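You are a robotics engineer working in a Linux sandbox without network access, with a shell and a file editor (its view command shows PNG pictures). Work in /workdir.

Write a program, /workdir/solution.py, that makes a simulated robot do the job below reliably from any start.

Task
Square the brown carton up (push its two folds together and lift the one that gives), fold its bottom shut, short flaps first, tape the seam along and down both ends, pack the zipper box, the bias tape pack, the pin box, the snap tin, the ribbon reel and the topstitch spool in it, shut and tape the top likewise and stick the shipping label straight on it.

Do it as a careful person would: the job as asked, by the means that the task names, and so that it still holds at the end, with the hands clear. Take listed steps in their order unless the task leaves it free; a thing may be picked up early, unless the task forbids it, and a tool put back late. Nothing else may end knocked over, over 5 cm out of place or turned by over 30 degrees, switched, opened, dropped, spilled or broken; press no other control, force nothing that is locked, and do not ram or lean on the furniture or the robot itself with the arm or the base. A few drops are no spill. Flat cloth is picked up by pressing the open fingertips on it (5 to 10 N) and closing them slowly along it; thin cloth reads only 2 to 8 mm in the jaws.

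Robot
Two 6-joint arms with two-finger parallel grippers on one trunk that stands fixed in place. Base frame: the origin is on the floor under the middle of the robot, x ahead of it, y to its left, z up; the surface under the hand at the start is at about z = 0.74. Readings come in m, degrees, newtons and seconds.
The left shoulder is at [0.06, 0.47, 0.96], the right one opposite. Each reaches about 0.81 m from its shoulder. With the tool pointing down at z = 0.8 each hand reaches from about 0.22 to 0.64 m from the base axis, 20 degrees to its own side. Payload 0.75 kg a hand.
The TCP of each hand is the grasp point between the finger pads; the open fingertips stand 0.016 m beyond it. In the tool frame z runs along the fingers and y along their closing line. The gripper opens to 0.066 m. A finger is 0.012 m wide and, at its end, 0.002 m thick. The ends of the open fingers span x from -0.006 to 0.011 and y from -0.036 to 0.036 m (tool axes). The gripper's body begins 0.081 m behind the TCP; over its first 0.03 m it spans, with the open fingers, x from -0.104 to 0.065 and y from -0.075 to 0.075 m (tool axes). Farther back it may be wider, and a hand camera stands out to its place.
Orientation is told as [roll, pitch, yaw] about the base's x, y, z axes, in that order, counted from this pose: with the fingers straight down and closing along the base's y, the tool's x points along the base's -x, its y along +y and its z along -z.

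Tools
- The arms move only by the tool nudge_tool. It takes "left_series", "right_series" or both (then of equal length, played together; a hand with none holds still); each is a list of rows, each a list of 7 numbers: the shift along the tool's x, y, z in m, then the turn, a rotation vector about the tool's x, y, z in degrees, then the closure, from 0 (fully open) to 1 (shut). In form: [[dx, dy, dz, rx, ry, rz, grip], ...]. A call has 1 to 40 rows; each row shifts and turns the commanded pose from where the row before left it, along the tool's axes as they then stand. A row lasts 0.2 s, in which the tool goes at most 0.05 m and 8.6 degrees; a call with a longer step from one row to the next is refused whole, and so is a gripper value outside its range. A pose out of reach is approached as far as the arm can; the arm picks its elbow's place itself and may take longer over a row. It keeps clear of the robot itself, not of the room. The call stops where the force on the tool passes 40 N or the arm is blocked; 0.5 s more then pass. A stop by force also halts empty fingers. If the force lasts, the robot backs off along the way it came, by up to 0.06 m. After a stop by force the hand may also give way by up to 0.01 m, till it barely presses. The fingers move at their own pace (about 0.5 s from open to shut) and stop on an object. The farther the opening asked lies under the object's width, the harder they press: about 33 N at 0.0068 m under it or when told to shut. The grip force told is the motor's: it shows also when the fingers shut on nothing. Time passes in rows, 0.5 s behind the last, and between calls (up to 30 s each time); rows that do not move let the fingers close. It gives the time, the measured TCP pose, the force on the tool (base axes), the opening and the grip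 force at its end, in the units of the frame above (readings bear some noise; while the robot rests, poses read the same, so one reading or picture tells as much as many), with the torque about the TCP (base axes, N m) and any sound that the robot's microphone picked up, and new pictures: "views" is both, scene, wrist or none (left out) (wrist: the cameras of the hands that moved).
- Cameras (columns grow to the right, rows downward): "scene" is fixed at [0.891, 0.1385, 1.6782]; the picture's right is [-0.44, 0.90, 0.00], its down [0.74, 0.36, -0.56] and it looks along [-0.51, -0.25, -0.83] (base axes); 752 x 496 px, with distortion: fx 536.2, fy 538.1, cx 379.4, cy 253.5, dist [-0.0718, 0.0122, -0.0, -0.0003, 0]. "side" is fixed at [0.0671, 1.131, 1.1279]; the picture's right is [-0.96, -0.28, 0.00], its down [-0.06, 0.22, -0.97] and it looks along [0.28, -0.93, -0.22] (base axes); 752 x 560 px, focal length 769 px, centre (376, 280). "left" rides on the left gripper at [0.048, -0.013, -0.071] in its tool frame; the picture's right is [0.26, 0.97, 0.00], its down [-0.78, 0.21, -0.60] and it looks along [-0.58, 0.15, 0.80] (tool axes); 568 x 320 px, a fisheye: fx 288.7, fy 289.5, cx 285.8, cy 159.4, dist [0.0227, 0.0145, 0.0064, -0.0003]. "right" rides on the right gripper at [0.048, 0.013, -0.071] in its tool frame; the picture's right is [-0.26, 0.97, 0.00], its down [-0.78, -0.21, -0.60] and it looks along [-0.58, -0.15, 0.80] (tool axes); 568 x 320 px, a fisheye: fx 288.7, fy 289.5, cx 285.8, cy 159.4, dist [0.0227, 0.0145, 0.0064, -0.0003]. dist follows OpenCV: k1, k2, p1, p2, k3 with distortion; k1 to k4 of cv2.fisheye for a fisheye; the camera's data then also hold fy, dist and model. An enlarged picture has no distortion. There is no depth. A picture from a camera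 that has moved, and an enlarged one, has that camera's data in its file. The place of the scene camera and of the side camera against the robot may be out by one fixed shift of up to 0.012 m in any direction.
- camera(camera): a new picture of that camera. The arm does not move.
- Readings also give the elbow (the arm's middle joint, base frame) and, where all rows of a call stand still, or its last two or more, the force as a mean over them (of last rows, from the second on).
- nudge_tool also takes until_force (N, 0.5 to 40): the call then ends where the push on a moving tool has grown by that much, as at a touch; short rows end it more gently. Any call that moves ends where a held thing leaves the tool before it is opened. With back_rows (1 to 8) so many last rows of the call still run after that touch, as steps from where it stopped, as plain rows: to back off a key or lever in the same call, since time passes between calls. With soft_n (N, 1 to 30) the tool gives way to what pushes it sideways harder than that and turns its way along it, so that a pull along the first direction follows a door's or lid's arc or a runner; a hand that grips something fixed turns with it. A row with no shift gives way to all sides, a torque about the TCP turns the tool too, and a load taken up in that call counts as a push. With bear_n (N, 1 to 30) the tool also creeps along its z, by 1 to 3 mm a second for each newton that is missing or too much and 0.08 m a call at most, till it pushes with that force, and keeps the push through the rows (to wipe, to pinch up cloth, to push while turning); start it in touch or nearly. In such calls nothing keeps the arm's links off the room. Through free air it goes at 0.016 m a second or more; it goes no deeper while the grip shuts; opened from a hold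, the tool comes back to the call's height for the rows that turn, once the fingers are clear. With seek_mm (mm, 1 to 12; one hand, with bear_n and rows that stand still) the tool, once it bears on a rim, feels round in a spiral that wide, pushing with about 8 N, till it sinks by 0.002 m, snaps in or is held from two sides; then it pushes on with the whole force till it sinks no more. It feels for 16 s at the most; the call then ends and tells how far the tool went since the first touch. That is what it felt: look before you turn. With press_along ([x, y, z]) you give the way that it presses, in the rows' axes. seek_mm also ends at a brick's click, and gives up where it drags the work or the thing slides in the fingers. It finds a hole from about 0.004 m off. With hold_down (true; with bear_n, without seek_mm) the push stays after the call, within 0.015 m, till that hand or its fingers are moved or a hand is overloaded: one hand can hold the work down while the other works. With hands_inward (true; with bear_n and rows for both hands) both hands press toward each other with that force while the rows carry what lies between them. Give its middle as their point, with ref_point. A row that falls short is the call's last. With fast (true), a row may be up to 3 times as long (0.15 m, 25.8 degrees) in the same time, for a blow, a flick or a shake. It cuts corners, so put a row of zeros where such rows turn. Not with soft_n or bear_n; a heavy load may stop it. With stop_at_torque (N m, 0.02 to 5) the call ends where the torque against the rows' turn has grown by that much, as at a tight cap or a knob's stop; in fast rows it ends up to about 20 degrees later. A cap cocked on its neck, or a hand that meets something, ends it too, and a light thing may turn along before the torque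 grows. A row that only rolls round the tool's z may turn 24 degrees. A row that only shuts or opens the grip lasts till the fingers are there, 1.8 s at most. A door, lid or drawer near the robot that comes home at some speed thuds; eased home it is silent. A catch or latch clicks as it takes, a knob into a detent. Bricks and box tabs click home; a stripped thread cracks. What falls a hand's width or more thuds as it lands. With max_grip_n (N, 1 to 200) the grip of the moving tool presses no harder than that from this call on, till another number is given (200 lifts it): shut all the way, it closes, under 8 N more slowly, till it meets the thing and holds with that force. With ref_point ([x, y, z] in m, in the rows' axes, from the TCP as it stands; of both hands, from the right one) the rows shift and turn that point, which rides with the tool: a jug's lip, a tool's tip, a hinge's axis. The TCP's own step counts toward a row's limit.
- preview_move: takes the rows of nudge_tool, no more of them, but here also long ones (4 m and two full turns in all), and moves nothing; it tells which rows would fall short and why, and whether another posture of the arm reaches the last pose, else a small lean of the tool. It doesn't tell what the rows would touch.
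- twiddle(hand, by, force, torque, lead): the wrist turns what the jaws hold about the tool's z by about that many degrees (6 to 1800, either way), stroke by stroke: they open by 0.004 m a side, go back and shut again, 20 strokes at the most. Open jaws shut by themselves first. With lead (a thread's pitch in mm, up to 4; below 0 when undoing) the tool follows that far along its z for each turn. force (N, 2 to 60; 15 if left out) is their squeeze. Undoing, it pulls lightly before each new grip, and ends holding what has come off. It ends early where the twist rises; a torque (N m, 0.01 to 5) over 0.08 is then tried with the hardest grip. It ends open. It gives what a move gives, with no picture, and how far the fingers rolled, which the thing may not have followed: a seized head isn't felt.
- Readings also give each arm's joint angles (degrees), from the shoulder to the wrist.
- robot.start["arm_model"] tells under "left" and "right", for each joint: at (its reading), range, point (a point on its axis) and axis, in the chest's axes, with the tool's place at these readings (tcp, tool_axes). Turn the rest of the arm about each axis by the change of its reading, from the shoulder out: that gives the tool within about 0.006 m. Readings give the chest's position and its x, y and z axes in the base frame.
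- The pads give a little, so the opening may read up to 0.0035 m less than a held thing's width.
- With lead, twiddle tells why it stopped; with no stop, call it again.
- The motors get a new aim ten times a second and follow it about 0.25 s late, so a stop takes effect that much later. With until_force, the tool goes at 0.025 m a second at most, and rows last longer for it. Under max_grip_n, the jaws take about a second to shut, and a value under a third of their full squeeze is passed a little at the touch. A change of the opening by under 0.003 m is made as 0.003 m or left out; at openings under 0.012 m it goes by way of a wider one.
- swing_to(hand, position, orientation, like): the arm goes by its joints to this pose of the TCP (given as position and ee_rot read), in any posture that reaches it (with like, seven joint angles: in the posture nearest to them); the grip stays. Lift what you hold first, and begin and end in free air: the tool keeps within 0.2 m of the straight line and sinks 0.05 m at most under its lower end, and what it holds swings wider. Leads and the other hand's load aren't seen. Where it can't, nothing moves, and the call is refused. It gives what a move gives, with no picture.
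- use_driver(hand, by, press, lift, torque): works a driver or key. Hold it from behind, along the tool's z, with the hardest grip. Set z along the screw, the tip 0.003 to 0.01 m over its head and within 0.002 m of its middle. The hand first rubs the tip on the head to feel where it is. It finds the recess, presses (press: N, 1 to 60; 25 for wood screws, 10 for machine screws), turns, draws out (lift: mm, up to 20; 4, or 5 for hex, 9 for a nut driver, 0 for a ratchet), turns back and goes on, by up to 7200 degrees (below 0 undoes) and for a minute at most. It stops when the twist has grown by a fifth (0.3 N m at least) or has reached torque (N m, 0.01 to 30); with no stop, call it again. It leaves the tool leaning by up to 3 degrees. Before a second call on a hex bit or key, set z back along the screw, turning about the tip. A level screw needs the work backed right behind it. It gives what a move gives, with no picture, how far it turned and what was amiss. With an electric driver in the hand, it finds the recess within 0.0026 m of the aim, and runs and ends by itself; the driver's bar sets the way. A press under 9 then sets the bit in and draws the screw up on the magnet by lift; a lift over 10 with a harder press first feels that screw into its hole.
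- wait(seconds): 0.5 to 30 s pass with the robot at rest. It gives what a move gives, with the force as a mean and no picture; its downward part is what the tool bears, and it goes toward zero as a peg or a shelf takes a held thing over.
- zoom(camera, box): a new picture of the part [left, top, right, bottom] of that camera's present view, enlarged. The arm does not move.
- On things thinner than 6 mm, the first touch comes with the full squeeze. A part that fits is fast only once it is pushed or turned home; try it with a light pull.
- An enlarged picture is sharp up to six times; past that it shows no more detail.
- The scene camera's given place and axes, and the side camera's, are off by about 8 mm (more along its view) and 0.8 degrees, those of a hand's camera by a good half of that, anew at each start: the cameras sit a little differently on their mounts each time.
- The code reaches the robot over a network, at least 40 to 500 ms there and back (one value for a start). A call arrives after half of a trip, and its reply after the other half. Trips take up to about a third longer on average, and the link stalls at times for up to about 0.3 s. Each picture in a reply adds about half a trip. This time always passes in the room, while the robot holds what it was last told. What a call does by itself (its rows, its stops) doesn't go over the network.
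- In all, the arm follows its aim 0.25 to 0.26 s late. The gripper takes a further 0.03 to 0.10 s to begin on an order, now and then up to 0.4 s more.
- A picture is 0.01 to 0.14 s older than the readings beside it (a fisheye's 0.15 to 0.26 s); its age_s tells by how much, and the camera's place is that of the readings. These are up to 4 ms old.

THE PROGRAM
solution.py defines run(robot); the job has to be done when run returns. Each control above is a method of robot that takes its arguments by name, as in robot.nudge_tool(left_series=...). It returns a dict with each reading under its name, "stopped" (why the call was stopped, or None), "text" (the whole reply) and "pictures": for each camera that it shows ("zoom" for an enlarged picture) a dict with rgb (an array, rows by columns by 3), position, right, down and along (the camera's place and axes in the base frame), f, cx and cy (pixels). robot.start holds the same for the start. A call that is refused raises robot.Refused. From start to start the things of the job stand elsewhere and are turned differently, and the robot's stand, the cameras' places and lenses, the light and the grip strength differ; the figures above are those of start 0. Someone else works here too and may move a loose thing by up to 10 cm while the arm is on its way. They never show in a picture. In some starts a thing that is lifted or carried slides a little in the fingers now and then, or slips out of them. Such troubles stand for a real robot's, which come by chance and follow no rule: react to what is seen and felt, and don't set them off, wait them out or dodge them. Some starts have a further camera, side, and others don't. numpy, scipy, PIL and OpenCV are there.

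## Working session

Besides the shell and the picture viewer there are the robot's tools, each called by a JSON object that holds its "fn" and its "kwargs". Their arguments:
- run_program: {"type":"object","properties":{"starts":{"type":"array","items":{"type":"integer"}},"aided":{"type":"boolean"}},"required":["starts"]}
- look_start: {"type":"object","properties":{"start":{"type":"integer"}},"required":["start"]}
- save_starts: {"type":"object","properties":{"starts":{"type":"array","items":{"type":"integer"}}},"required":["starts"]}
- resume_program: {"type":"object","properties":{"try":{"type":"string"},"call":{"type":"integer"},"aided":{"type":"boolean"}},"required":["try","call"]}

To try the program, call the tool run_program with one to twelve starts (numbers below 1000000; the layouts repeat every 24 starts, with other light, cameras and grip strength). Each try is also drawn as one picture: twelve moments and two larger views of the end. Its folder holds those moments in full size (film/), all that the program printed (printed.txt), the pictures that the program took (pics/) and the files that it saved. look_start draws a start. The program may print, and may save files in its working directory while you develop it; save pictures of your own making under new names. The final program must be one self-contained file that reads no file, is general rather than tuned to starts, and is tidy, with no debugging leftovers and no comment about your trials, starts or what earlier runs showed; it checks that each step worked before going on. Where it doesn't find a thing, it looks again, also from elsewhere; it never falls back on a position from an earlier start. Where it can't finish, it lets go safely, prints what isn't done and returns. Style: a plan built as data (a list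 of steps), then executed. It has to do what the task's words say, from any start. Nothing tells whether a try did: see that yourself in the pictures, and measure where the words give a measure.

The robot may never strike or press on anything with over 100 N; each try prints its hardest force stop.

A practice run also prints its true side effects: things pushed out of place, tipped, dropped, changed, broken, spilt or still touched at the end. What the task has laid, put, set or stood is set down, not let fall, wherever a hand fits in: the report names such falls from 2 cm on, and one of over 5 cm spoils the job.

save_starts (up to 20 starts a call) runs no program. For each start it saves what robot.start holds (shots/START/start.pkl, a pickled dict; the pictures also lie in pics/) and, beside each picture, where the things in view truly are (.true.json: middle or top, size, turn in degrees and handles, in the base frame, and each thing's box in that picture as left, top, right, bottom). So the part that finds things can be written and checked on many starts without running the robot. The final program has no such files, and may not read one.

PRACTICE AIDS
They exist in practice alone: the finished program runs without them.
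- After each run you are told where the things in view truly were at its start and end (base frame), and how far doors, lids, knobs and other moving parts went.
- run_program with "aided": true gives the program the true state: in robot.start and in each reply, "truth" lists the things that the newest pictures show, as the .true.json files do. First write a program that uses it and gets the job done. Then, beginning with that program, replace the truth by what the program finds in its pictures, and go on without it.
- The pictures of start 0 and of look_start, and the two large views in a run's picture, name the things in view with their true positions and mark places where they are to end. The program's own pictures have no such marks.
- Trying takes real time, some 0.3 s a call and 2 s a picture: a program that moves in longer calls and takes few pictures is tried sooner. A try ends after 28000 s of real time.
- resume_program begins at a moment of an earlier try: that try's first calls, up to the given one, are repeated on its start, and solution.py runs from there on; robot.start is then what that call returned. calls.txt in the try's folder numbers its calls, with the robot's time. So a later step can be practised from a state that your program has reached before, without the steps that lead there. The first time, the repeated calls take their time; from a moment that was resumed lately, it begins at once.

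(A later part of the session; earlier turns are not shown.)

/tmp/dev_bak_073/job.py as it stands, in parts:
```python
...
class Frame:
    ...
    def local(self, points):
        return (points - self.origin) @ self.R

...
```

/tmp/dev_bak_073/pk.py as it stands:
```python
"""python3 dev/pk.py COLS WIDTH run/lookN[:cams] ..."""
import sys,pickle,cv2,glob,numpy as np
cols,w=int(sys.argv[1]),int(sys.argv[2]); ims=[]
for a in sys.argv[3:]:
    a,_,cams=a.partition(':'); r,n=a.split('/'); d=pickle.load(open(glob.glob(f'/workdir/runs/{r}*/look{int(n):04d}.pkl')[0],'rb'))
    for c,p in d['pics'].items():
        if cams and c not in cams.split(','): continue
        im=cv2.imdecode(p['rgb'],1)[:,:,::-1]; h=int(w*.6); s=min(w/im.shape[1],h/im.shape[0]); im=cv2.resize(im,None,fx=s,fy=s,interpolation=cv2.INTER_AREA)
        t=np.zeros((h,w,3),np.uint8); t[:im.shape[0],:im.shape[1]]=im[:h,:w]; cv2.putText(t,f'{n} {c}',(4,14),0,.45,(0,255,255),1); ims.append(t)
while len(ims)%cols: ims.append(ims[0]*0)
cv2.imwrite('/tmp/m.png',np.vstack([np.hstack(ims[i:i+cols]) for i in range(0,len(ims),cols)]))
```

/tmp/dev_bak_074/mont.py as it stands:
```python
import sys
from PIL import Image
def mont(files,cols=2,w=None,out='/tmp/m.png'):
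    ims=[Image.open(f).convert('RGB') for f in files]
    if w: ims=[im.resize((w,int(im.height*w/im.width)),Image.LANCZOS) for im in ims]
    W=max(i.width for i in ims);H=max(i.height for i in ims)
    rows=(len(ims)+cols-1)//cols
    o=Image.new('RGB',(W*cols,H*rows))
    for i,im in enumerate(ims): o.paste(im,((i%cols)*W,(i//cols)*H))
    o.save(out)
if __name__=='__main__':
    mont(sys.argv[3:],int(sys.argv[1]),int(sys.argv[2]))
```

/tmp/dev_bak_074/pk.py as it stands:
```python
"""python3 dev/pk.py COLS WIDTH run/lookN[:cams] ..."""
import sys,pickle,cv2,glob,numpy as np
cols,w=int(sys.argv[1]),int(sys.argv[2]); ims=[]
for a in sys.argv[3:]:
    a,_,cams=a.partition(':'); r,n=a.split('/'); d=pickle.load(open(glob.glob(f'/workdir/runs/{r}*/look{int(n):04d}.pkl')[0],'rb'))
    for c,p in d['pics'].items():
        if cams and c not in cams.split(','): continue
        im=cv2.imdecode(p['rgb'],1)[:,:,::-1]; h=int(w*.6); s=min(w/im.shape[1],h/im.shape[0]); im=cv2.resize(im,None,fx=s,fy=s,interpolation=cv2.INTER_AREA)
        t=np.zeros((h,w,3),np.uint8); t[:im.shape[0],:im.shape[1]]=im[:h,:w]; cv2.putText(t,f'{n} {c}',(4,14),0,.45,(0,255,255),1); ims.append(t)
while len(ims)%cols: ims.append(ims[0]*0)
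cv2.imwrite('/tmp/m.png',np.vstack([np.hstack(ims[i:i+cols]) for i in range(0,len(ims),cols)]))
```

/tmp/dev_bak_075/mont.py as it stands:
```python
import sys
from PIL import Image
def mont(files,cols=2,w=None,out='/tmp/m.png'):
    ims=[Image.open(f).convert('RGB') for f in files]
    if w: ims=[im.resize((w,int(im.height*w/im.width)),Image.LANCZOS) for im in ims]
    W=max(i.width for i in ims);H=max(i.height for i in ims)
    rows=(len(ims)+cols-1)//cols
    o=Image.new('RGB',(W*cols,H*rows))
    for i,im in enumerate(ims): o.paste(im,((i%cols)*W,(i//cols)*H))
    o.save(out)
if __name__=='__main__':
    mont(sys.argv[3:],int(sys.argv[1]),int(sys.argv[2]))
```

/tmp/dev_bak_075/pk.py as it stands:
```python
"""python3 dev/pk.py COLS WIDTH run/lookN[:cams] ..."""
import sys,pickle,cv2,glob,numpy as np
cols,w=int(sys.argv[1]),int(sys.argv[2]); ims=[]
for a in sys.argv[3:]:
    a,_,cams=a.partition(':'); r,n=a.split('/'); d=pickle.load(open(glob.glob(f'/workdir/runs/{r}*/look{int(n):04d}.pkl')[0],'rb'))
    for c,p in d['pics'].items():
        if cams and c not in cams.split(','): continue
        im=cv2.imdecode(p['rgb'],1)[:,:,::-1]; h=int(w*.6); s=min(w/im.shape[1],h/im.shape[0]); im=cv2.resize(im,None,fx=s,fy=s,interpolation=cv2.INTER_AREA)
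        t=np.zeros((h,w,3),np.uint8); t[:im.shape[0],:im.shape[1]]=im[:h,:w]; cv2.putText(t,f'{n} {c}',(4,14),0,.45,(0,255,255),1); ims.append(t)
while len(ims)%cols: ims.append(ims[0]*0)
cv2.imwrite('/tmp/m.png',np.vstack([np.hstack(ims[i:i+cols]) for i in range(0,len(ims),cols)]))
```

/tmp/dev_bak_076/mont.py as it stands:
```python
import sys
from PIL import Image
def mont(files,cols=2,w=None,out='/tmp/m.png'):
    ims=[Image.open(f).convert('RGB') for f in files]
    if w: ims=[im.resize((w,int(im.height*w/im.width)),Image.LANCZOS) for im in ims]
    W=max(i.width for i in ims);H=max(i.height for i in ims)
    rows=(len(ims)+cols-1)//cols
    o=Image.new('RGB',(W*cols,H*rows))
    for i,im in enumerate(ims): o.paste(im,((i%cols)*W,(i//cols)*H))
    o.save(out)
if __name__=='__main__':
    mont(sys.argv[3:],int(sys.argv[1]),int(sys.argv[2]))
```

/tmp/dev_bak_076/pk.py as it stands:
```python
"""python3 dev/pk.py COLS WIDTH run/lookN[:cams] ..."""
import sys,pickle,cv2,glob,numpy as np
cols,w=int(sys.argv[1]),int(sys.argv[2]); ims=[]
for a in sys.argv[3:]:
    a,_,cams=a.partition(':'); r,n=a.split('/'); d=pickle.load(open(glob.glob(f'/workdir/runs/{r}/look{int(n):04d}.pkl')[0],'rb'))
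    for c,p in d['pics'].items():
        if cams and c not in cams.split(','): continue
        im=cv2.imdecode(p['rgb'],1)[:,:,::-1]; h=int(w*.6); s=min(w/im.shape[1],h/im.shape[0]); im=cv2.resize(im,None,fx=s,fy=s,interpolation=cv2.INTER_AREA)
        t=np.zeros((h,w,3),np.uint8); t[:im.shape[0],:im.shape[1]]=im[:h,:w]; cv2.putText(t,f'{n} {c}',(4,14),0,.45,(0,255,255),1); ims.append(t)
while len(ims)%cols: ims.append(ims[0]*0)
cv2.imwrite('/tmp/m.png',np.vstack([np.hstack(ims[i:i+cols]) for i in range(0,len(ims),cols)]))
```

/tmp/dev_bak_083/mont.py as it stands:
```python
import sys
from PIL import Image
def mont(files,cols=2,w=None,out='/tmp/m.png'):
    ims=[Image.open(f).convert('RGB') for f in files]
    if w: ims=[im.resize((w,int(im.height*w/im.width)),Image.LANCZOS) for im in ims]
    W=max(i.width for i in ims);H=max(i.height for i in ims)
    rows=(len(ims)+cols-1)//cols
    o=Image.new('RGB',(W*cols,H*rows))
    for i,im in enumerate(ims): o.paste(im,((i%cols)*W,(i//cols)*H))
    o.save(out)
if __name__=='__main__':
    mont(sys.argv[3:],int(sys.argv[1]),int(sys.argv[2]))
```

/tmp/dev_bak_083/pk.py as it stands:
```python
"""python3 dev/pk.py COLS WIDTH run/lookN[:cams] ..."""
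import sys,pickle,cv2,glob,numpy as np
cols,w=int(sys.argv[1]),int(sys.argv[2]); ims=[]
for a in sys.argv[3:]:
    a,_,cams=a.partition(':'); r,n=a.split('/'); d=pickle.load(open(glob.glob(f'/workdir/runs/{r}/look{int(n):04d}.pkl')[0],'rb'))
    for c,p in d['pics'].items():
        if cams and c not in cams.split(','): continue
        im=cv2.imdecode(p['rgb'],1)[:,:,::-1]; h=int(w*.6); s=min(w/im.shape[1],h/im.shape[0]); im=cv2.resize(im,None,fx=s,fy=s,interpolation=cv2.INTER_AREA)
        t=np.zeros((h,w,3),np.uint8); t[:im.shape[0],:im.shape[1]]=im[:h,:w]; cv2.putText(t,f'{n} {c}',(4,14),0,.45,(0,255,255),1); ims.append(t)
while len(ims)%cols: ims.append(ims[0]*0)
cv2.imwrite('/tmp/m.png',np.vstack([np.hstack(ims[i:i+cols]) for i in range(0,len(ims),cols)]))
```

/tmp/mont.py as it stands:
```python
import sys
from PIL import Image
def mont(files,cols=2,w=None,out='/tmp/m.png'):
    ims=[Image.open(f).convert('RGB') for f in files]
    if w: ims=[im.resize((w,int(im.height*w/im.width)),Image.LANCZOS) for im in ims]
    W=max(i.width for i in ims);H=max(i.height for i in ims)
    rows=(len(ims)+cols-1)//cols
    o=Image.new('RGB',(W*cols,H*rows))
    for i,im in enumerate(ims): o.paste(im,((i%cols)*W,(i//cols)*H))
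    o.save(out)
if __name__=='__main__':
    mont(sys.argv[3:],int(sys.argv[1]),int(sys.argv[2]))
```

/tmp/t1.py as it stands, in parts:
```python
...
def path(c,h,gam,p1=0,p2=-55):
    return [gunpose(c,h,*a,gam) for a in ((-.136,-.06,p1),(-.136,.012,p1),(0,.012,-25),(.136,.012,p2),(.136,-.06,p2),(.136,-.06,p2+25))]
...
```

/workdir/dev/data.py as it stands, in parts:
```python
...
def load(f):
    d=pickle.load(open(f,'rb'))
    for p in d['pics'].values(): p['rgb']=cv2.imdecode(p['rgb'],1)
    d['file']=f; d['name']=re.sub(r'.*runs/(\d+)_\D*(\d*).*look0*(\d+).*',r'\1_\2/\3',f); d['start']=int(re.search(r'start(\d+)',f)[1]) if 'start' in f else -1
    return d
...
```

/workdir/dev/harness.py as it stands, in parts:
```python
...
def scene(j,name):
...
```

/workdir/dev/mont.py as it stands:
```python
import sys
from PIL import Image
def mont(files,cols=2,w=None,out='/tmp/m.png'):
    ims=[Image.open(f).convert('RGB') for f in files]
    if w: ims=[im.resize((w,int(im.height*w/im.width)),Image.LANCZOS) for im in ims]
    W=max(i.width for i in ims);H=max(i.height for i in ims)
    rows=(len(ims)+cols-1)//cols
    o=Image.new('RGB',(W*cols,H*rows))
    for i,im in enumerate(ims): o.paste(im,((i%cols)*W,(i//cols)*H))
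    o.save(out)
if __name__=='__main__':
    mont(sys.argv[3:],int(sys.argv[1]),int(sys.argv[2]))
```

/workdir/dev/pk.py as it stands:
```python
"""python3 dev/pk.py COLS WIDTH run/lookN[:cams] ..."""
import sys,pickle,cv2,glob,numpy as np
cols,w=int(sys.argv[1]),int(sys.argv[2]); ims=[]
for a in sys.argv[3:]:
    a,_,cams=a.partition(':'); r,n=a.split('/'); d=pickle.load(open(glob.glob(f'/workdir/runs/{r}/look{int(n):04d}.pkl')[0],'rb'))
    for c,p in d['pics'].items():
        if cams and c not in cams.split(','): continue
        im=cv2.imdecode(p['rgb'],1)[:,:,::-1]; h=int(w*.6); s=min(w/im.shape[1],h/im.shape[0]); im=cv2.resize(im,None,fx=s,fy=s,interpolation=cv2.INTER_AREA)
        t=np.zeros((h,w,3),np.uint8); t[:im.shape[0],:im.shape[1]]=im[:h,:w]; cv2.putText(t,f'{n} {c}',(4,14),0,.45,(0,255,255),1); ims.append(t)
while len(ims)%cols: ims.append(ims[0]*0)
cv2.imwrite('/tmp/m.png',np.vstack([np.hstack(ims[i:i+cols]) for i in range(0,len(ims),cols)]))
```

View /workdir/runs/084_start19/film.png

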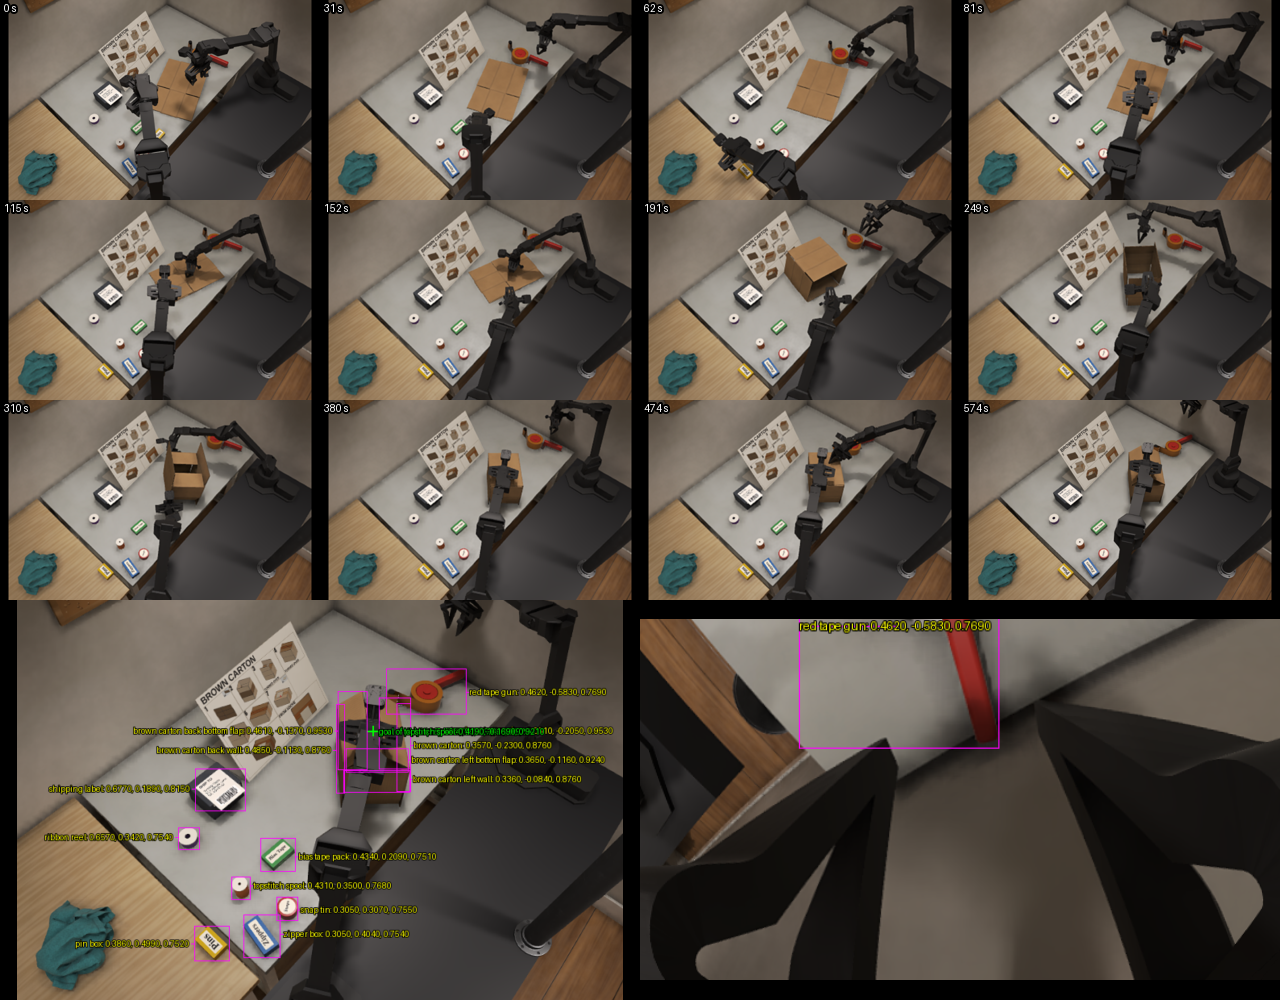

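```bash
cd /workdir; ls shots | tr '\n' ' '; ls shots/19 shots/19/pics; for k in $(seq 0 23); do f=$(grep -lE "tape gun [0-9]" runs/*_start$k/log.txt 2>/dev/null | tail -1); echo $k $(grep -m1 -E "\] tape gun [0-9]" $f | cut -c1-40) $(python3 -c "
import json,glob
for f in glob.glob('shots/$k/pics/*scene.true.json'):
    d=json.load(open(f)); d=d if isinstance(d,list) else d.get('things',d)
    print([(t['name'][:8],t.get('centre',t.get('middle'))[:2]) for t in d if 'label' in t['name'] or 'gun' in t['name']])
"); done; python3 dev/mont.py 6 330 $(for k in $(seq 0 23); do ls shots/$k/pics/*scene.png; done)
```

```text
0 1 10 11 12 13 14 15 16 17 18 19 2 20 21 22 23 3 4 5 6 7 8 9 shots/19:
pics
start.pkl

shots/19/pics:
000_left.json
000_left.png
000_left.true.json
000_right.json
000_right.png
000_right.true.json
000_scene.json
000_scene.png
000_scene.true.json
000_side.json
000_side.png
000_side.true.json
0 [210] tape gun 460,-594,10 moved -2,- [('shipping', [0.615, 0.09])]
1 [64] tape gun 456,-545,10 moved 0,1,0 [('shipping', [0.67, 0.126])]
2 [71] tape gun 463,-593,11 moved -1,1, [('shipping', [0.587, 0.105]), ('label fe', [0.613, 0.105])]
3 [235] tape gun 523,-543,6 moved 22,-4 [('shipping', [0.672, 0.21])]
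4 [238] tape gun 459,-649,10 moved 1,-1 [('shipping', [0.622, 0.06]), ('label fe', [0.648, 0.06])]
5 [85] tape gun 450,-546,10 moved 0,1,0 [('shipping', [0.622, 0.16])]
6 [295] tape gun 452,-651,9 moved 0,-4, [('shipping', [0.552, 0.083]), ('label fe', [0.578, 0.082])]
7 [61] tape gun 459,-544,11 moved -1,1, [('shipping', [0.642, 0.142])]
8 [('shipping', [0.622, 0.06])]
9 [244] tape gun 453,-650,10 moved -2,- [('shipping', [0.594, 0.139])]
10 [102] tape gun 458,-549,10 moved -2,1 [('shipping', [0.636, 0.111])]
11 [56] tape gun 463,-548,10 moved 2,0,0 [('shipping', [0.641, 0.206])]
12 [219] tape gun 458,-550,7 moved -2,-5 [('shipping', [0.632, 0.177])]
13 [42] tape gun 457,-543,10 moved -2,2, [('shipping', [0.622, 0.16])]
14 [243] tape gun 517,-539,-6 moved 7,-4 [('shipping', [0.688, 0.279])]
15 [301] tape gun 702,-425,107 moved 247 [('shipping', [0.626, 0.117])]
16 [('shipping', [0.622, 0.16])]
17 [28] tape gun 514,-493,10 moved 1,1,0 [('shipping', [0.672, 0.21])]
18 [99] tape gun 467,-546,11 moved 1,0,0 [('shipping', [0.622, 0.16])]
19 [28] tape gun 457,-446,10 moved 0,1,0 [('shipping', [0.677, 0.189])]
20 [56] tape gun 456,-548,10 moved 1,0,0 [('shipping', [0.622, 0.145])]
21 [78] tape gun 509,-496,10 moved -1,0, [('shipping', [0.672, 0.21])]
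22 [42] tape gun 504,-496,11 moved -2,1, [('shipping', [0.672, 0.21])]
23 [42] tape gun 502,-498,10 moved 1,0,0 [('shipping', [0.672, 0.21])]
```

View /tmp/m.png

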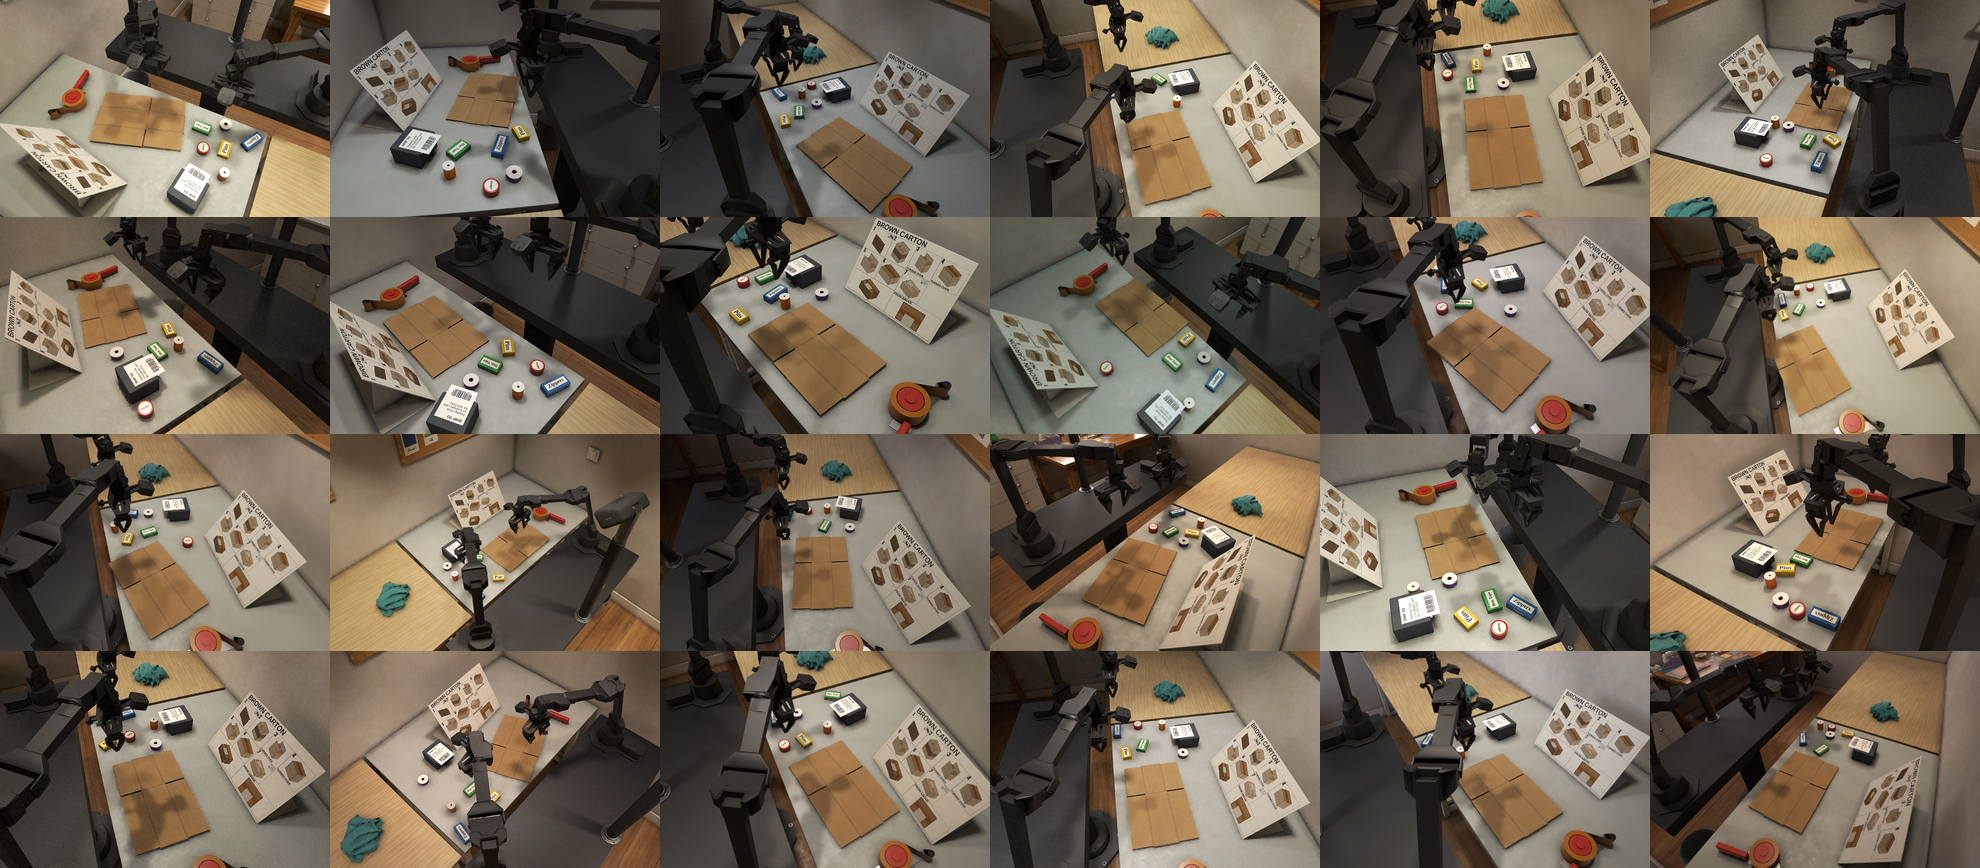

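```bash
cd /workdir; sed -n '237p;262p;277p;353p;704p;708p;852p;854p;862p' dev/job.py; sed -n 518,532p runs/084_start5/calls.txt; python3 - <<'E'
import pickle,sys,numpy as np
sys.path.insert(0,'dev')
from harness import *
for r,n in (('084_start5',532),('084_start11',527)):
    d=pickle.load(open(f'runs/{r}/s{n}.pkl','rb')); a=d['rig']['right']; print(a.p,d['job']['carton'].local(a.p))
E
for k in 13 21 1 10 6 18; do echo $k; grep -E "put 0.*lag|pack \[|pin\(" runs/084_start$k/log.txt | tail -24 | cut -c1-200 | sed -e 's/.*err//' | tr '\n' '|' | sed -e 's/== pack/\n/g' | cut -c1-250; echo; done
```

```text
            self.rig.move(**{side: (None, None, 1)}, rest=4, free=(), max_grip_n=ITEM_GRIP)
            self.rig.move(**{side: [way[-2], (way_in[-1] - Z * 0.002, R)]}, speed=0.06, free=())
        if not self.put(side, [place + Z * 0.11, place + Z * 0.035, place + Z * 0.01, place], R):
        self.put('right', way_in, attitude(self.carton.yaw + 90, lean))
            rig.move(left=[far(angle) for angle in (20, 45, 70, 90)] + [far(90, 0.012)],
        self.see_carton(SIDES, LONG)
        rig.move(right=turning[1:], speed=0.15, free=())
        rig.move(right=rolling[1:], speed=0.15, spin=35, free=())
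        self.rig.move(right=[(vec(0.43, -0.25, TABLE + self.rim + 0.26),), (place + Z * (self.rim - 0.03), R),
518 1104.2 s camera
519 1106.4 s nudge_tool
520 1106.7 s camera
521 1108.6 s nudge_tool
522 1111.2 s nudge_tool
523 1112.6 s nudge_tool
524 1114.2 s nudge_tool
525 1115.6 s nudge_tool
526 1119.3 s nudge_tool
527 1121.7 s nudge_tool
528 1123.3 s nudge_tool
529 1125.0 s nudge_tool
530 1126.7 s nudge_tool
531 1128.3 s nudge_tool
532 1130.1 s nudge_tool
[ 0.402 -0.123  1.003] [-0.033 -0.003  0.263]
[ 0.41  -0.122  1.003] [-0.031 -0.006  0.263]
13
 1,2,1 sh 92 fl -48,1,-46,14 pin(31,-41,18 t7) sna(26,22,21 t6)|
 ['ribbon reel'] call 411 t=974|      put 0.0511 lag -0.0002|      put 0.0513 lag 0.0093| 1,2,1 sh 92 fl -48,1,-46,14 pin(31,-43,18 t7) sna(26,21,21 t6) rib(-26,51,20 t6)|
 ['bias tape pack'] call 442 t=1044|      put 0.0488 lag 0.0028|      put 0.0517 lag 0.0170| 1,1,0 sh 92 fl -47,1,-45,16 bia(-27,-32,27 t24) pin(26,-43,18 t6) sna(26,21,21 t6) rib(-27,51,20 t6)|
 ['zipper box'] call 473 t=1110|      put 0.0430 lag 0.0005|      put 0.0432 lag 0.0064| 1,2,0 sh 92 fl -47,1,-45,16 zip(-16,-31,46 t5) bia(-26,-33,18 t5) pin(27,-44,18 t6) sna(26,21,21 t6) rib(-26,51,20 t6)|
 ['topstitch spool'] call 504 t=1174|      put 0.0382 lag 0.0030|      put 0.0384 lag 0.0030| 0,2,0 sh 92 fl -47,1,-45,16 zip(-16,-31,46 t5) bia(-26,-33,17 t5) pin(27,-44,18 t6) sna(27,21,21 t6) rib(-25,50,20 t6) top(-8,55,61 t6)| 1,2,0 sh 92 fl -47,

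21
 7,-3,0 sh 92 fl -47,1,-49,11 pin(27,-43,19 t8) sna(21,20,22 t7)|
 ['ribbon reel'] call 440 t=928|      put 0.0533 lag -0.0002|      put 0.0533 lag 0.0082| 7,-3,0 sh 92 fl -47,1,-49,11 pin(27,-44,19 t8) sna(19,18,21 t6) rib(-32,53,20 t6)|
 ['bias tape pack'] call 471 t=985|      put 0.0488 lag -0.0001|      put 0.0488 lag 0.0055| 6,-3,0 sh 92 fl -47,1,-49,11 bia(-33,-39,18 t6) pin(27,-44,19 t8) sna(20,18,21 t6) rib(-33,52,20 t6)|
 ['zipper box'] call 503 t=1053|      put 0.0429 lag 0.0010|      put 0.0433 lag 0.0050| 7,-3,0 sh 92 fl -47,1,-49,11 zip(-21,-37,46 t6) bia(-33,-39,17 t6) pin(27,-44,19 t8) sna(20,18,21 t6) rib(-33,52,20 t6)|
 ['topstitch spool'] call 535 t=1120|      put 0.0389 lag 0.0011|      put 0.0392 lag -0.0012| 6,-3,0 sh 92 fl -47,1,-49,11 zip(-21,-37,46 t6) bia(-33,-39,17 t6) pin(27,-44,19 t8) sna(20,18,21 t6) rib(-32,53,20 t6) top(-17,52,61 t| 7,-3,0 sh 92 fl -4

1
      put 0.0486 lag 0.0062|      put 0.0485 lag 0.0067| 3,-3,0 sh 92 fl -46,1,-46,10 bia(-27,-31,17 t6) pin(33,-45,19 t8) sna(26,24,22 t7) rib(-33,50,20 t6)|
 ['zipper box'] call 508 t=917|      put 0.0430 lag 0.0054|      put 0.0430 lag 0.0049| 3,-3,0 sh 92 fl -46,1,-46,10 zip(-17,-34,45 t8) bia(-27,-31,17 t6) pin(33,-45,19 t8) sna(26,24,22 t7) rib(-33,50,20 t6)|
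 ['topstitch spool'] call 539 t=971|      put 0.0390 lag -0.0011|      put 0.0390 lag 0.0010| 4,-2,0 sh 92 fl -46,1,-46,10 zip(-17,-34,45 t8) bia(-27,-31,17 t6) pin(33,-45,19 t8) sna(26,24,22 t7) rib(-33,50,20 t6) top(-15,53,61 t| 4,-2,0 sh 92 fl -46

10
 3,-5,0 sh 92 fl -48,1,-48,10 pin(26,-40,19 t7) sna(21,23,21 t6)|
 ['ribbon reel'] call 471 t=992|      put 0.0509 lag 0.0005|      put 0.0509 lag 0.0084| 4,-5,0 sh 92 fl -48,1,-48,10 pin(26,-43,19 t7) sna(21,20,21 t6) rib(-32,50,20 t6)|
 ['bias tape pack'] call 502 t=1053|      put 0.0485 lag 0.0007|      put 0.0485 lag 0.0027| 4,-4,0 sh 92 fl -48,1,-48,10 bia(-31,-33,17 t6) pin(29,-44,19 t8) sna(24,22,22 t7) rib(-32,50,20 t6)|
 ['zipper box'] call 538 t=1119|      put 0.0430 lag -0.0004|      put 0.0430 lag 0.0030| 4,-4,0 sh 92 fl -48,1,-48,10 zip(-15,-35,46 t5) bia(-31,-33,17 t6) pin(29,-43,19 t8) sna(28,25,22 t8) rib(-32,50,20 t6)|
 ['topstitch spool'] call 569 t=1183|      put 0.0376 lag 0.0002|      put 0.0376 lag 0.0020| 3,-4,1 sh 92 fl -48,1,-48,10 zip(-15,-35,46 t4) bia(-31,-32,17 t6) pin(29,-43,19 t8) sna(28,25,22 t8) rib(-31,51,20 t6) top(-14,53,61 t| 5,-5,0 sh 92 fl -48

6
      put 0.0488 lag 0.0009| 5,-4,-1 sh 92 fl -47,0,-48,13 bia(-33,-32,18 t6) pin(29,-42,19 t8) sna(21,26,22 t7) rib(-37,51,21 t6)|
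 ['zipper box'] call 550 t=1080|      put 0.0429 lag 0.0015|      put 0.0433 lag 0.0070| 5,-4,-1 sh 92 fl -47,0,-48,13 zip(-18,-36,45 t9) bia(-33,-31,18 t6) pin(29,-42,19 t8) sna(22,27,22 t7) rib(-37,52,20 t6)|
 ['topstitch spool'] call 581 t=1135|      put 0.0382 lag 0.0007|      put 0.0382 lag 0.0006| 4,-4,0 sh 92 fl -47,0,-48,13 zip(-18,-36,45 t9) bia(-33,-31,18 t6) pin(29,-42,19 t8) sna(22,27,22 t7) rib(-36,52,20 t6) top(-15,53,60 | 6,-6,-1 sh 92 fl -47

18
 7,1,0 sh 92 fl -47,1,-48,13 pin(29,-48,19 t8) sna(24,15,21 t6)|
 ['ribbon reel'] call 456 t=886|      put 0.0512 lag -0.0001|      put 0.0510 lag 0.0084| 7,1,1 sh 92 fl -47,1,-48,13 pin(27,-47,18 t7) sna(23,15,21 t6) rib(-29,46,20 t6)|
 ['bias tape pack'] call 487 t=939|      put 0.0492 lag 0.0087|      put 0.0488 lag 0.0052| 7,2,1 sh 92 fl -47,1,-48,12 bia(-31,-36,17 t6) pin(30,-50,19 t8) sna(27,17,22 t7) rib(-29,46,20 t6)|
 ['zipper box'] call 518 t=991|      put 0.0433 lag 0.0053|      put 0.0432 lag 0.0065| 7,2,1 sh 92 fl -47,1,-48,12 zip(-19,-35,46 t6) bia(-31,-36,18 t5) pin(30,-50,19 t8) sna(27,17,22 t7) rib(-29,46,20 t6)|
 ['topstitch spool'] call 549 t=1045|      put 0.0391 lag -0.0003|      put 0.0389 lag -0.0006| 7,1,1 sh 92 fl -47,1,-48,12 zip(-19,-35,46 t6) bia(-31,-36,17 t6) pin(30,-50,19 t8) sna(27,17,22 t7) rib(-29,45,20 t6) top(-12,49,61 t6| 7,0,1 sh 92 fl -4
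```

```bash
cd /workdir; python3 dev/pk.py 3 620 084_start4/391 084_start4/393 084_start5/500 084_start5/539:right 084_start20/202 084_start20/204
```

```text
(no output)
```

View /tmp/m.png

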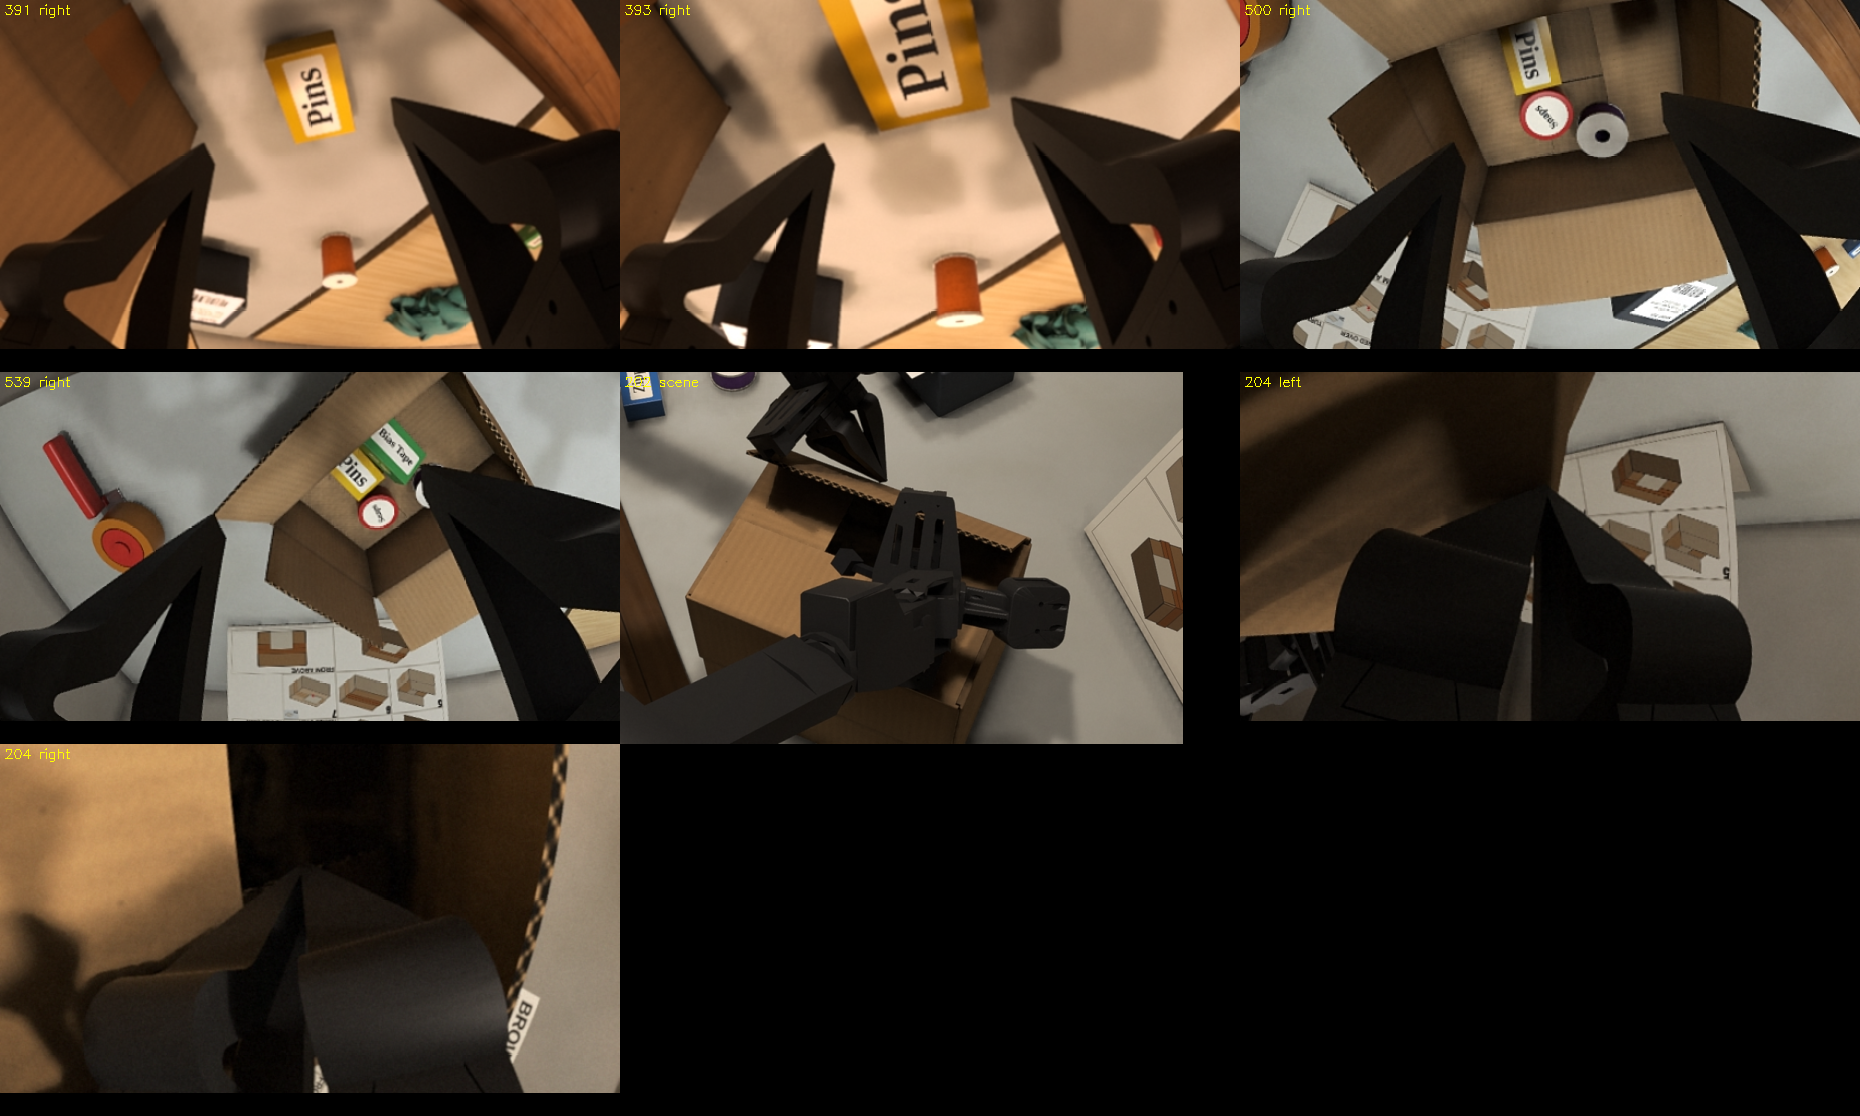

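```bash
cd /workdir/runs; for k in 13 2 5 21 1 20 4 10 6 11 18 19; do echo "## $k"; awk '/== crease_short/{p=1} /== take_gun/{p=0} p' 084_start$k/log.txt | grep -E "shut:|\] carton|both held|Setback" | sed -E -e 's/.*shut:.* r e=([^ ]*) .*w=([0-9.]*) .*(.b=1[3-9][0-9]|.t=1[3-9][0-9]).*/S\2:\3/' -e 's/.*\] carton ([^ ]*) sh [0-9]* fl ([^ ]*) .* fl ([^ ]*).*/C\1 \2 T\3/' -e 's/.*both held: l e=([^ ]*) .*tilt [0-9]*\) */H\1 /' | cut -c1-60 | tr '\n' '|' | cut -c1-640; echo; done
```

```text
## 13
S19.1:rb=158|S19.6:lb=156|C427,-143,-44 -1,91,-2,92 T-1,92,0,93|C429,-163,-50 -1,90,-1,91 T-1,91,0,91|Setback in "fold long flaps": the jaws missed a flap|   SETBACK  187 Setback the jaws missed a flap [1037, 1030, |C424,-154,-50 1,90,-2,90 T0,91,-1,91|H10,-2,31 bb=90 fb=90 lb=90 lw=87 rb=91 rw=87|C432,-154,-44 89,90,89,90 T90,91,90,91|C434,-161,-44 90,89,90,90 T90,91,90,93|S18.9:rt=155|S19.1:lt=152|C423,-121,-51 -48,89,-46,87 T-47,89,-45,87|H9,-5,30 bb=90 bt=90 ft=90 lt=90 lw=88 rt=90|C429,-149,-46 89,90,95,90 T90,90,90,90|C439,-160,-46 90,90,89,90 T90,93,90,91|

## 2
S19.1:rb=160|S17.7:lb=160|C423,-137,-47 -1,86,1,91 T-1,87,1,92|C431,-158,-48 0,87,0,91 T-1,87,1,92|H15,2,32 bb=90 fb=90 lb=91 lw=87 rb=90 rw=87|C435,-153,-47 88,90,88,90 T90,90,90,92|C432,-155,-47 90,90,89,90 T90,91,90,92|

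## 5
S16.8:rb=161|S17.8:lb=151|C421,-145,-44 -1,93,-1,92 T-1,94,0,94|C414,-180,-52 -1,93,-1,87 T-1,93,0,88|H12,2,33 bb=90 fb=90 lb=90 lw=87 rb=93 rw=87|C435,-150,-46 94,90,89,90 T90,93,90,90|C434,-155,-46 90,90,89,90 T90,93,90,91|

## 21
S17.8:rb=160|S18.9:lb=155|C435,-142,-44 -1,92,-1,91 T-1,93,0,92|C437,-164,-51 -1,92,-2,84 T-1,92,0,85|H16,0,34 bb=90 fb=90 lb=90 lw=87 rb=92 rw=87|C429,-156,-47 90,90,89,90 T90,92,90,91|C424,-160,-47 90,90,89,90 T90,92,90,91|S18.9:rt=154|S18.9:lt=155|C425,-138,-49 -48,85,-49,86 T-47,84,-48,86|H13,-4,32 bt=90 ft=90 lt=90 lw=89 rt=90 rw=89|C437,-149,-46 94,90,89,90 T90,90,90,90|C442,-158,-46 90,90,89,90 T90,91,90,91|

## 1
S18.9:rb=159|S16.3:lb=160|C427,-142,-45 -1,90,0,91 T-1,91,1,93|C430,-162,-52 -1,90,0,89 T-1,91,1,90|H11,-1,33 bb=90 fb=90 lb=90 lw=87 rb=90 rw=87|C433,-155,-46 93,90,89,90 T90,91,90,90|C432,-160,-46 90,89,90,90 T90,91,90,91|S18.4:rt=154|S19.0:lt=149|C426,-147,-49 -46,88,-45,90 T-46,88,-46,90|H10,-6,31 bb=90 bt=90 ft=90 lt=90 lw=87 rt=90|C439,-152,-45 89,90,89,90 T90,90,90,90|C442,-157,-45 90,90,89,90 T90,90,90,90|

## 20
S17.3:rb=160|S18.6:lb=156|C425,-135,-43 0,91,-2,91 T-1,92,-1,91|C431,-157,-49 0,91,-2,84 T-1,92,-1,84|H17,2,32 bb=44 fb=88 lb=89 lw=90 rb=93 rw=90|Setback in "fold long flaps": the carton is not seen clearly|   SETBACK  204 Setback the carton is not seen clearly [1037|C423,-44,-35 49,91,16,84 T51,91,16,87|Setback in "fold long flaps": stopped in row 11 (left hand):|   SETBACK  215 Setback stopped in row 11 (left hand): the f|C452,-20,-27 52,103,23,89 T53,91,22,89|H5,0,18 bb=33 fb=90 lb=90 lw=87 rb=91 rw=87|Setback in "fold long flaps": the carton is not seen clearly|   SETBACK  227 Setback the carton is not seen clearly [1037|Setbac

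## 4
S17.8:rb=160|S17.8:lb=159|C425,-141,-41 -1,92,1,93 T-1,93,1,94|C426,-169,-42 -1,92,0,91 T-1,93,1,92|H13,-1,32 bb=90 fb=90 lb=91 lw=87 rb=92 rw=87|C434,-153,-47 89,90,88,90 T90,92,90,92|C429,-161,-48 90,90,89,90 T90,92,90,93|

## 10
S16.8:rb=161|S16.7:lb=159|C420,-152,-41 0,93,-2,93 T-1,94,0,94|C411,-194,-50 -1,93,-1,90 T-1,93,0,91|H15,2,32 bb=90 fb=90 lb=90 lw=87 rb=93 rw=87|C442,-150,-45 89,90,89,90 T90,93,90,91|C439,-152,-44 90,90,90,90 T90,93,90,92|S16.7:rt=158|S19.0:lt=155|C425,-146,-49 -48,92,-48,87 T-47,91,-48,86|H12,-3,31 bt=90 ft=90 lt=90 lw=88 rt=90 rw=88|C431,-149,-46 95,90,89,90 T90,91,90,91|C438,-160,-46 90,90,89,90 T90,97,90,93|

## 6
S17.2:rb=160|S16.8:lb=161|C432,-148,-45 -1,93,-2,93 T-1,94,-1,94|C444,-164,-48 -1,93,-2,90 T-1,93,-1,91|H13,-4,34 bb=90 fb=90 lb=91 lw=87 rb=93 rw=87|C435,-152,-47 89,90,88,90 T90,93,90,91|C431,-159,-47 90,90,89,90 T90,93,90,93|S16.4:rt=155|S17.2:lt=156|C428,-141,-51 -47,90,-48,89 T-47,89,-48,90|H7,-6,33 bt=90 ft=90 lt=90 lw=87 rt=90 rw=87|C434,-151,-46 89,90,88,90 T90,90,90,90|C437,-157,-46 90,90,86,90 T90,90,90,90|

## 11
S18.4:rb=160|S17.5:lb=161|C426,-147,-42 -1,86,-1,93 T-1,87,0,94|C432,-174,-48 -1,86,-1,91 T-1,87,0,92|H12,0,31 bb=90 fb=90 lb=91 lw=87 rb=90 rw=87|C436,-150,-47 94,90,88,90 T90,90,90,92|C431,-155,-47 90,90,89,90 T90,90,90,92|

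## 18
S18.6:rb=160|S18.5:lb=158|C423,-138,-41 -1,87,-1,91 T-1,88,0,92|C428,-165,-46 -1,87,-1,84 T-1,87,0,85|H14,1,32 bb=90 fb=90 lb=90 lw=87 rb=90 rw=87|C435,-155,-47 89,90,88,90 T90,90,90,90|C431,-157,-47 90,90,89,90 T90,90,90,90|S18.4:rt=155|S18.4:lt=155|C427,-142,-51 -47,90,-48,85 T-46,89,-48,85|H11,-4,31 bt=90 ft=90 lt=91 lw=89 rt=91 rw=89|C435,-153,-46 90,90,88,90 T90,92,90,92|C439,-160,-46 91,89,89,90 T91,96,90,94|

## 19
S17.4:rb=161|S18.5:lb=158|C431,-142,-42 -1,91,-1,91 T-1,92,0,92|C423,-185,-52 -1,90,-1,85 T-1,91,0,85|H15,1,31 bb=90 fb=90 lb=90 lw=87 rb=91 rw=87|C431,-155,-47 89,90,89,90 T90,91,90,90|C421,-161,-48 90,90,89,90 T90,91,90,90|
```

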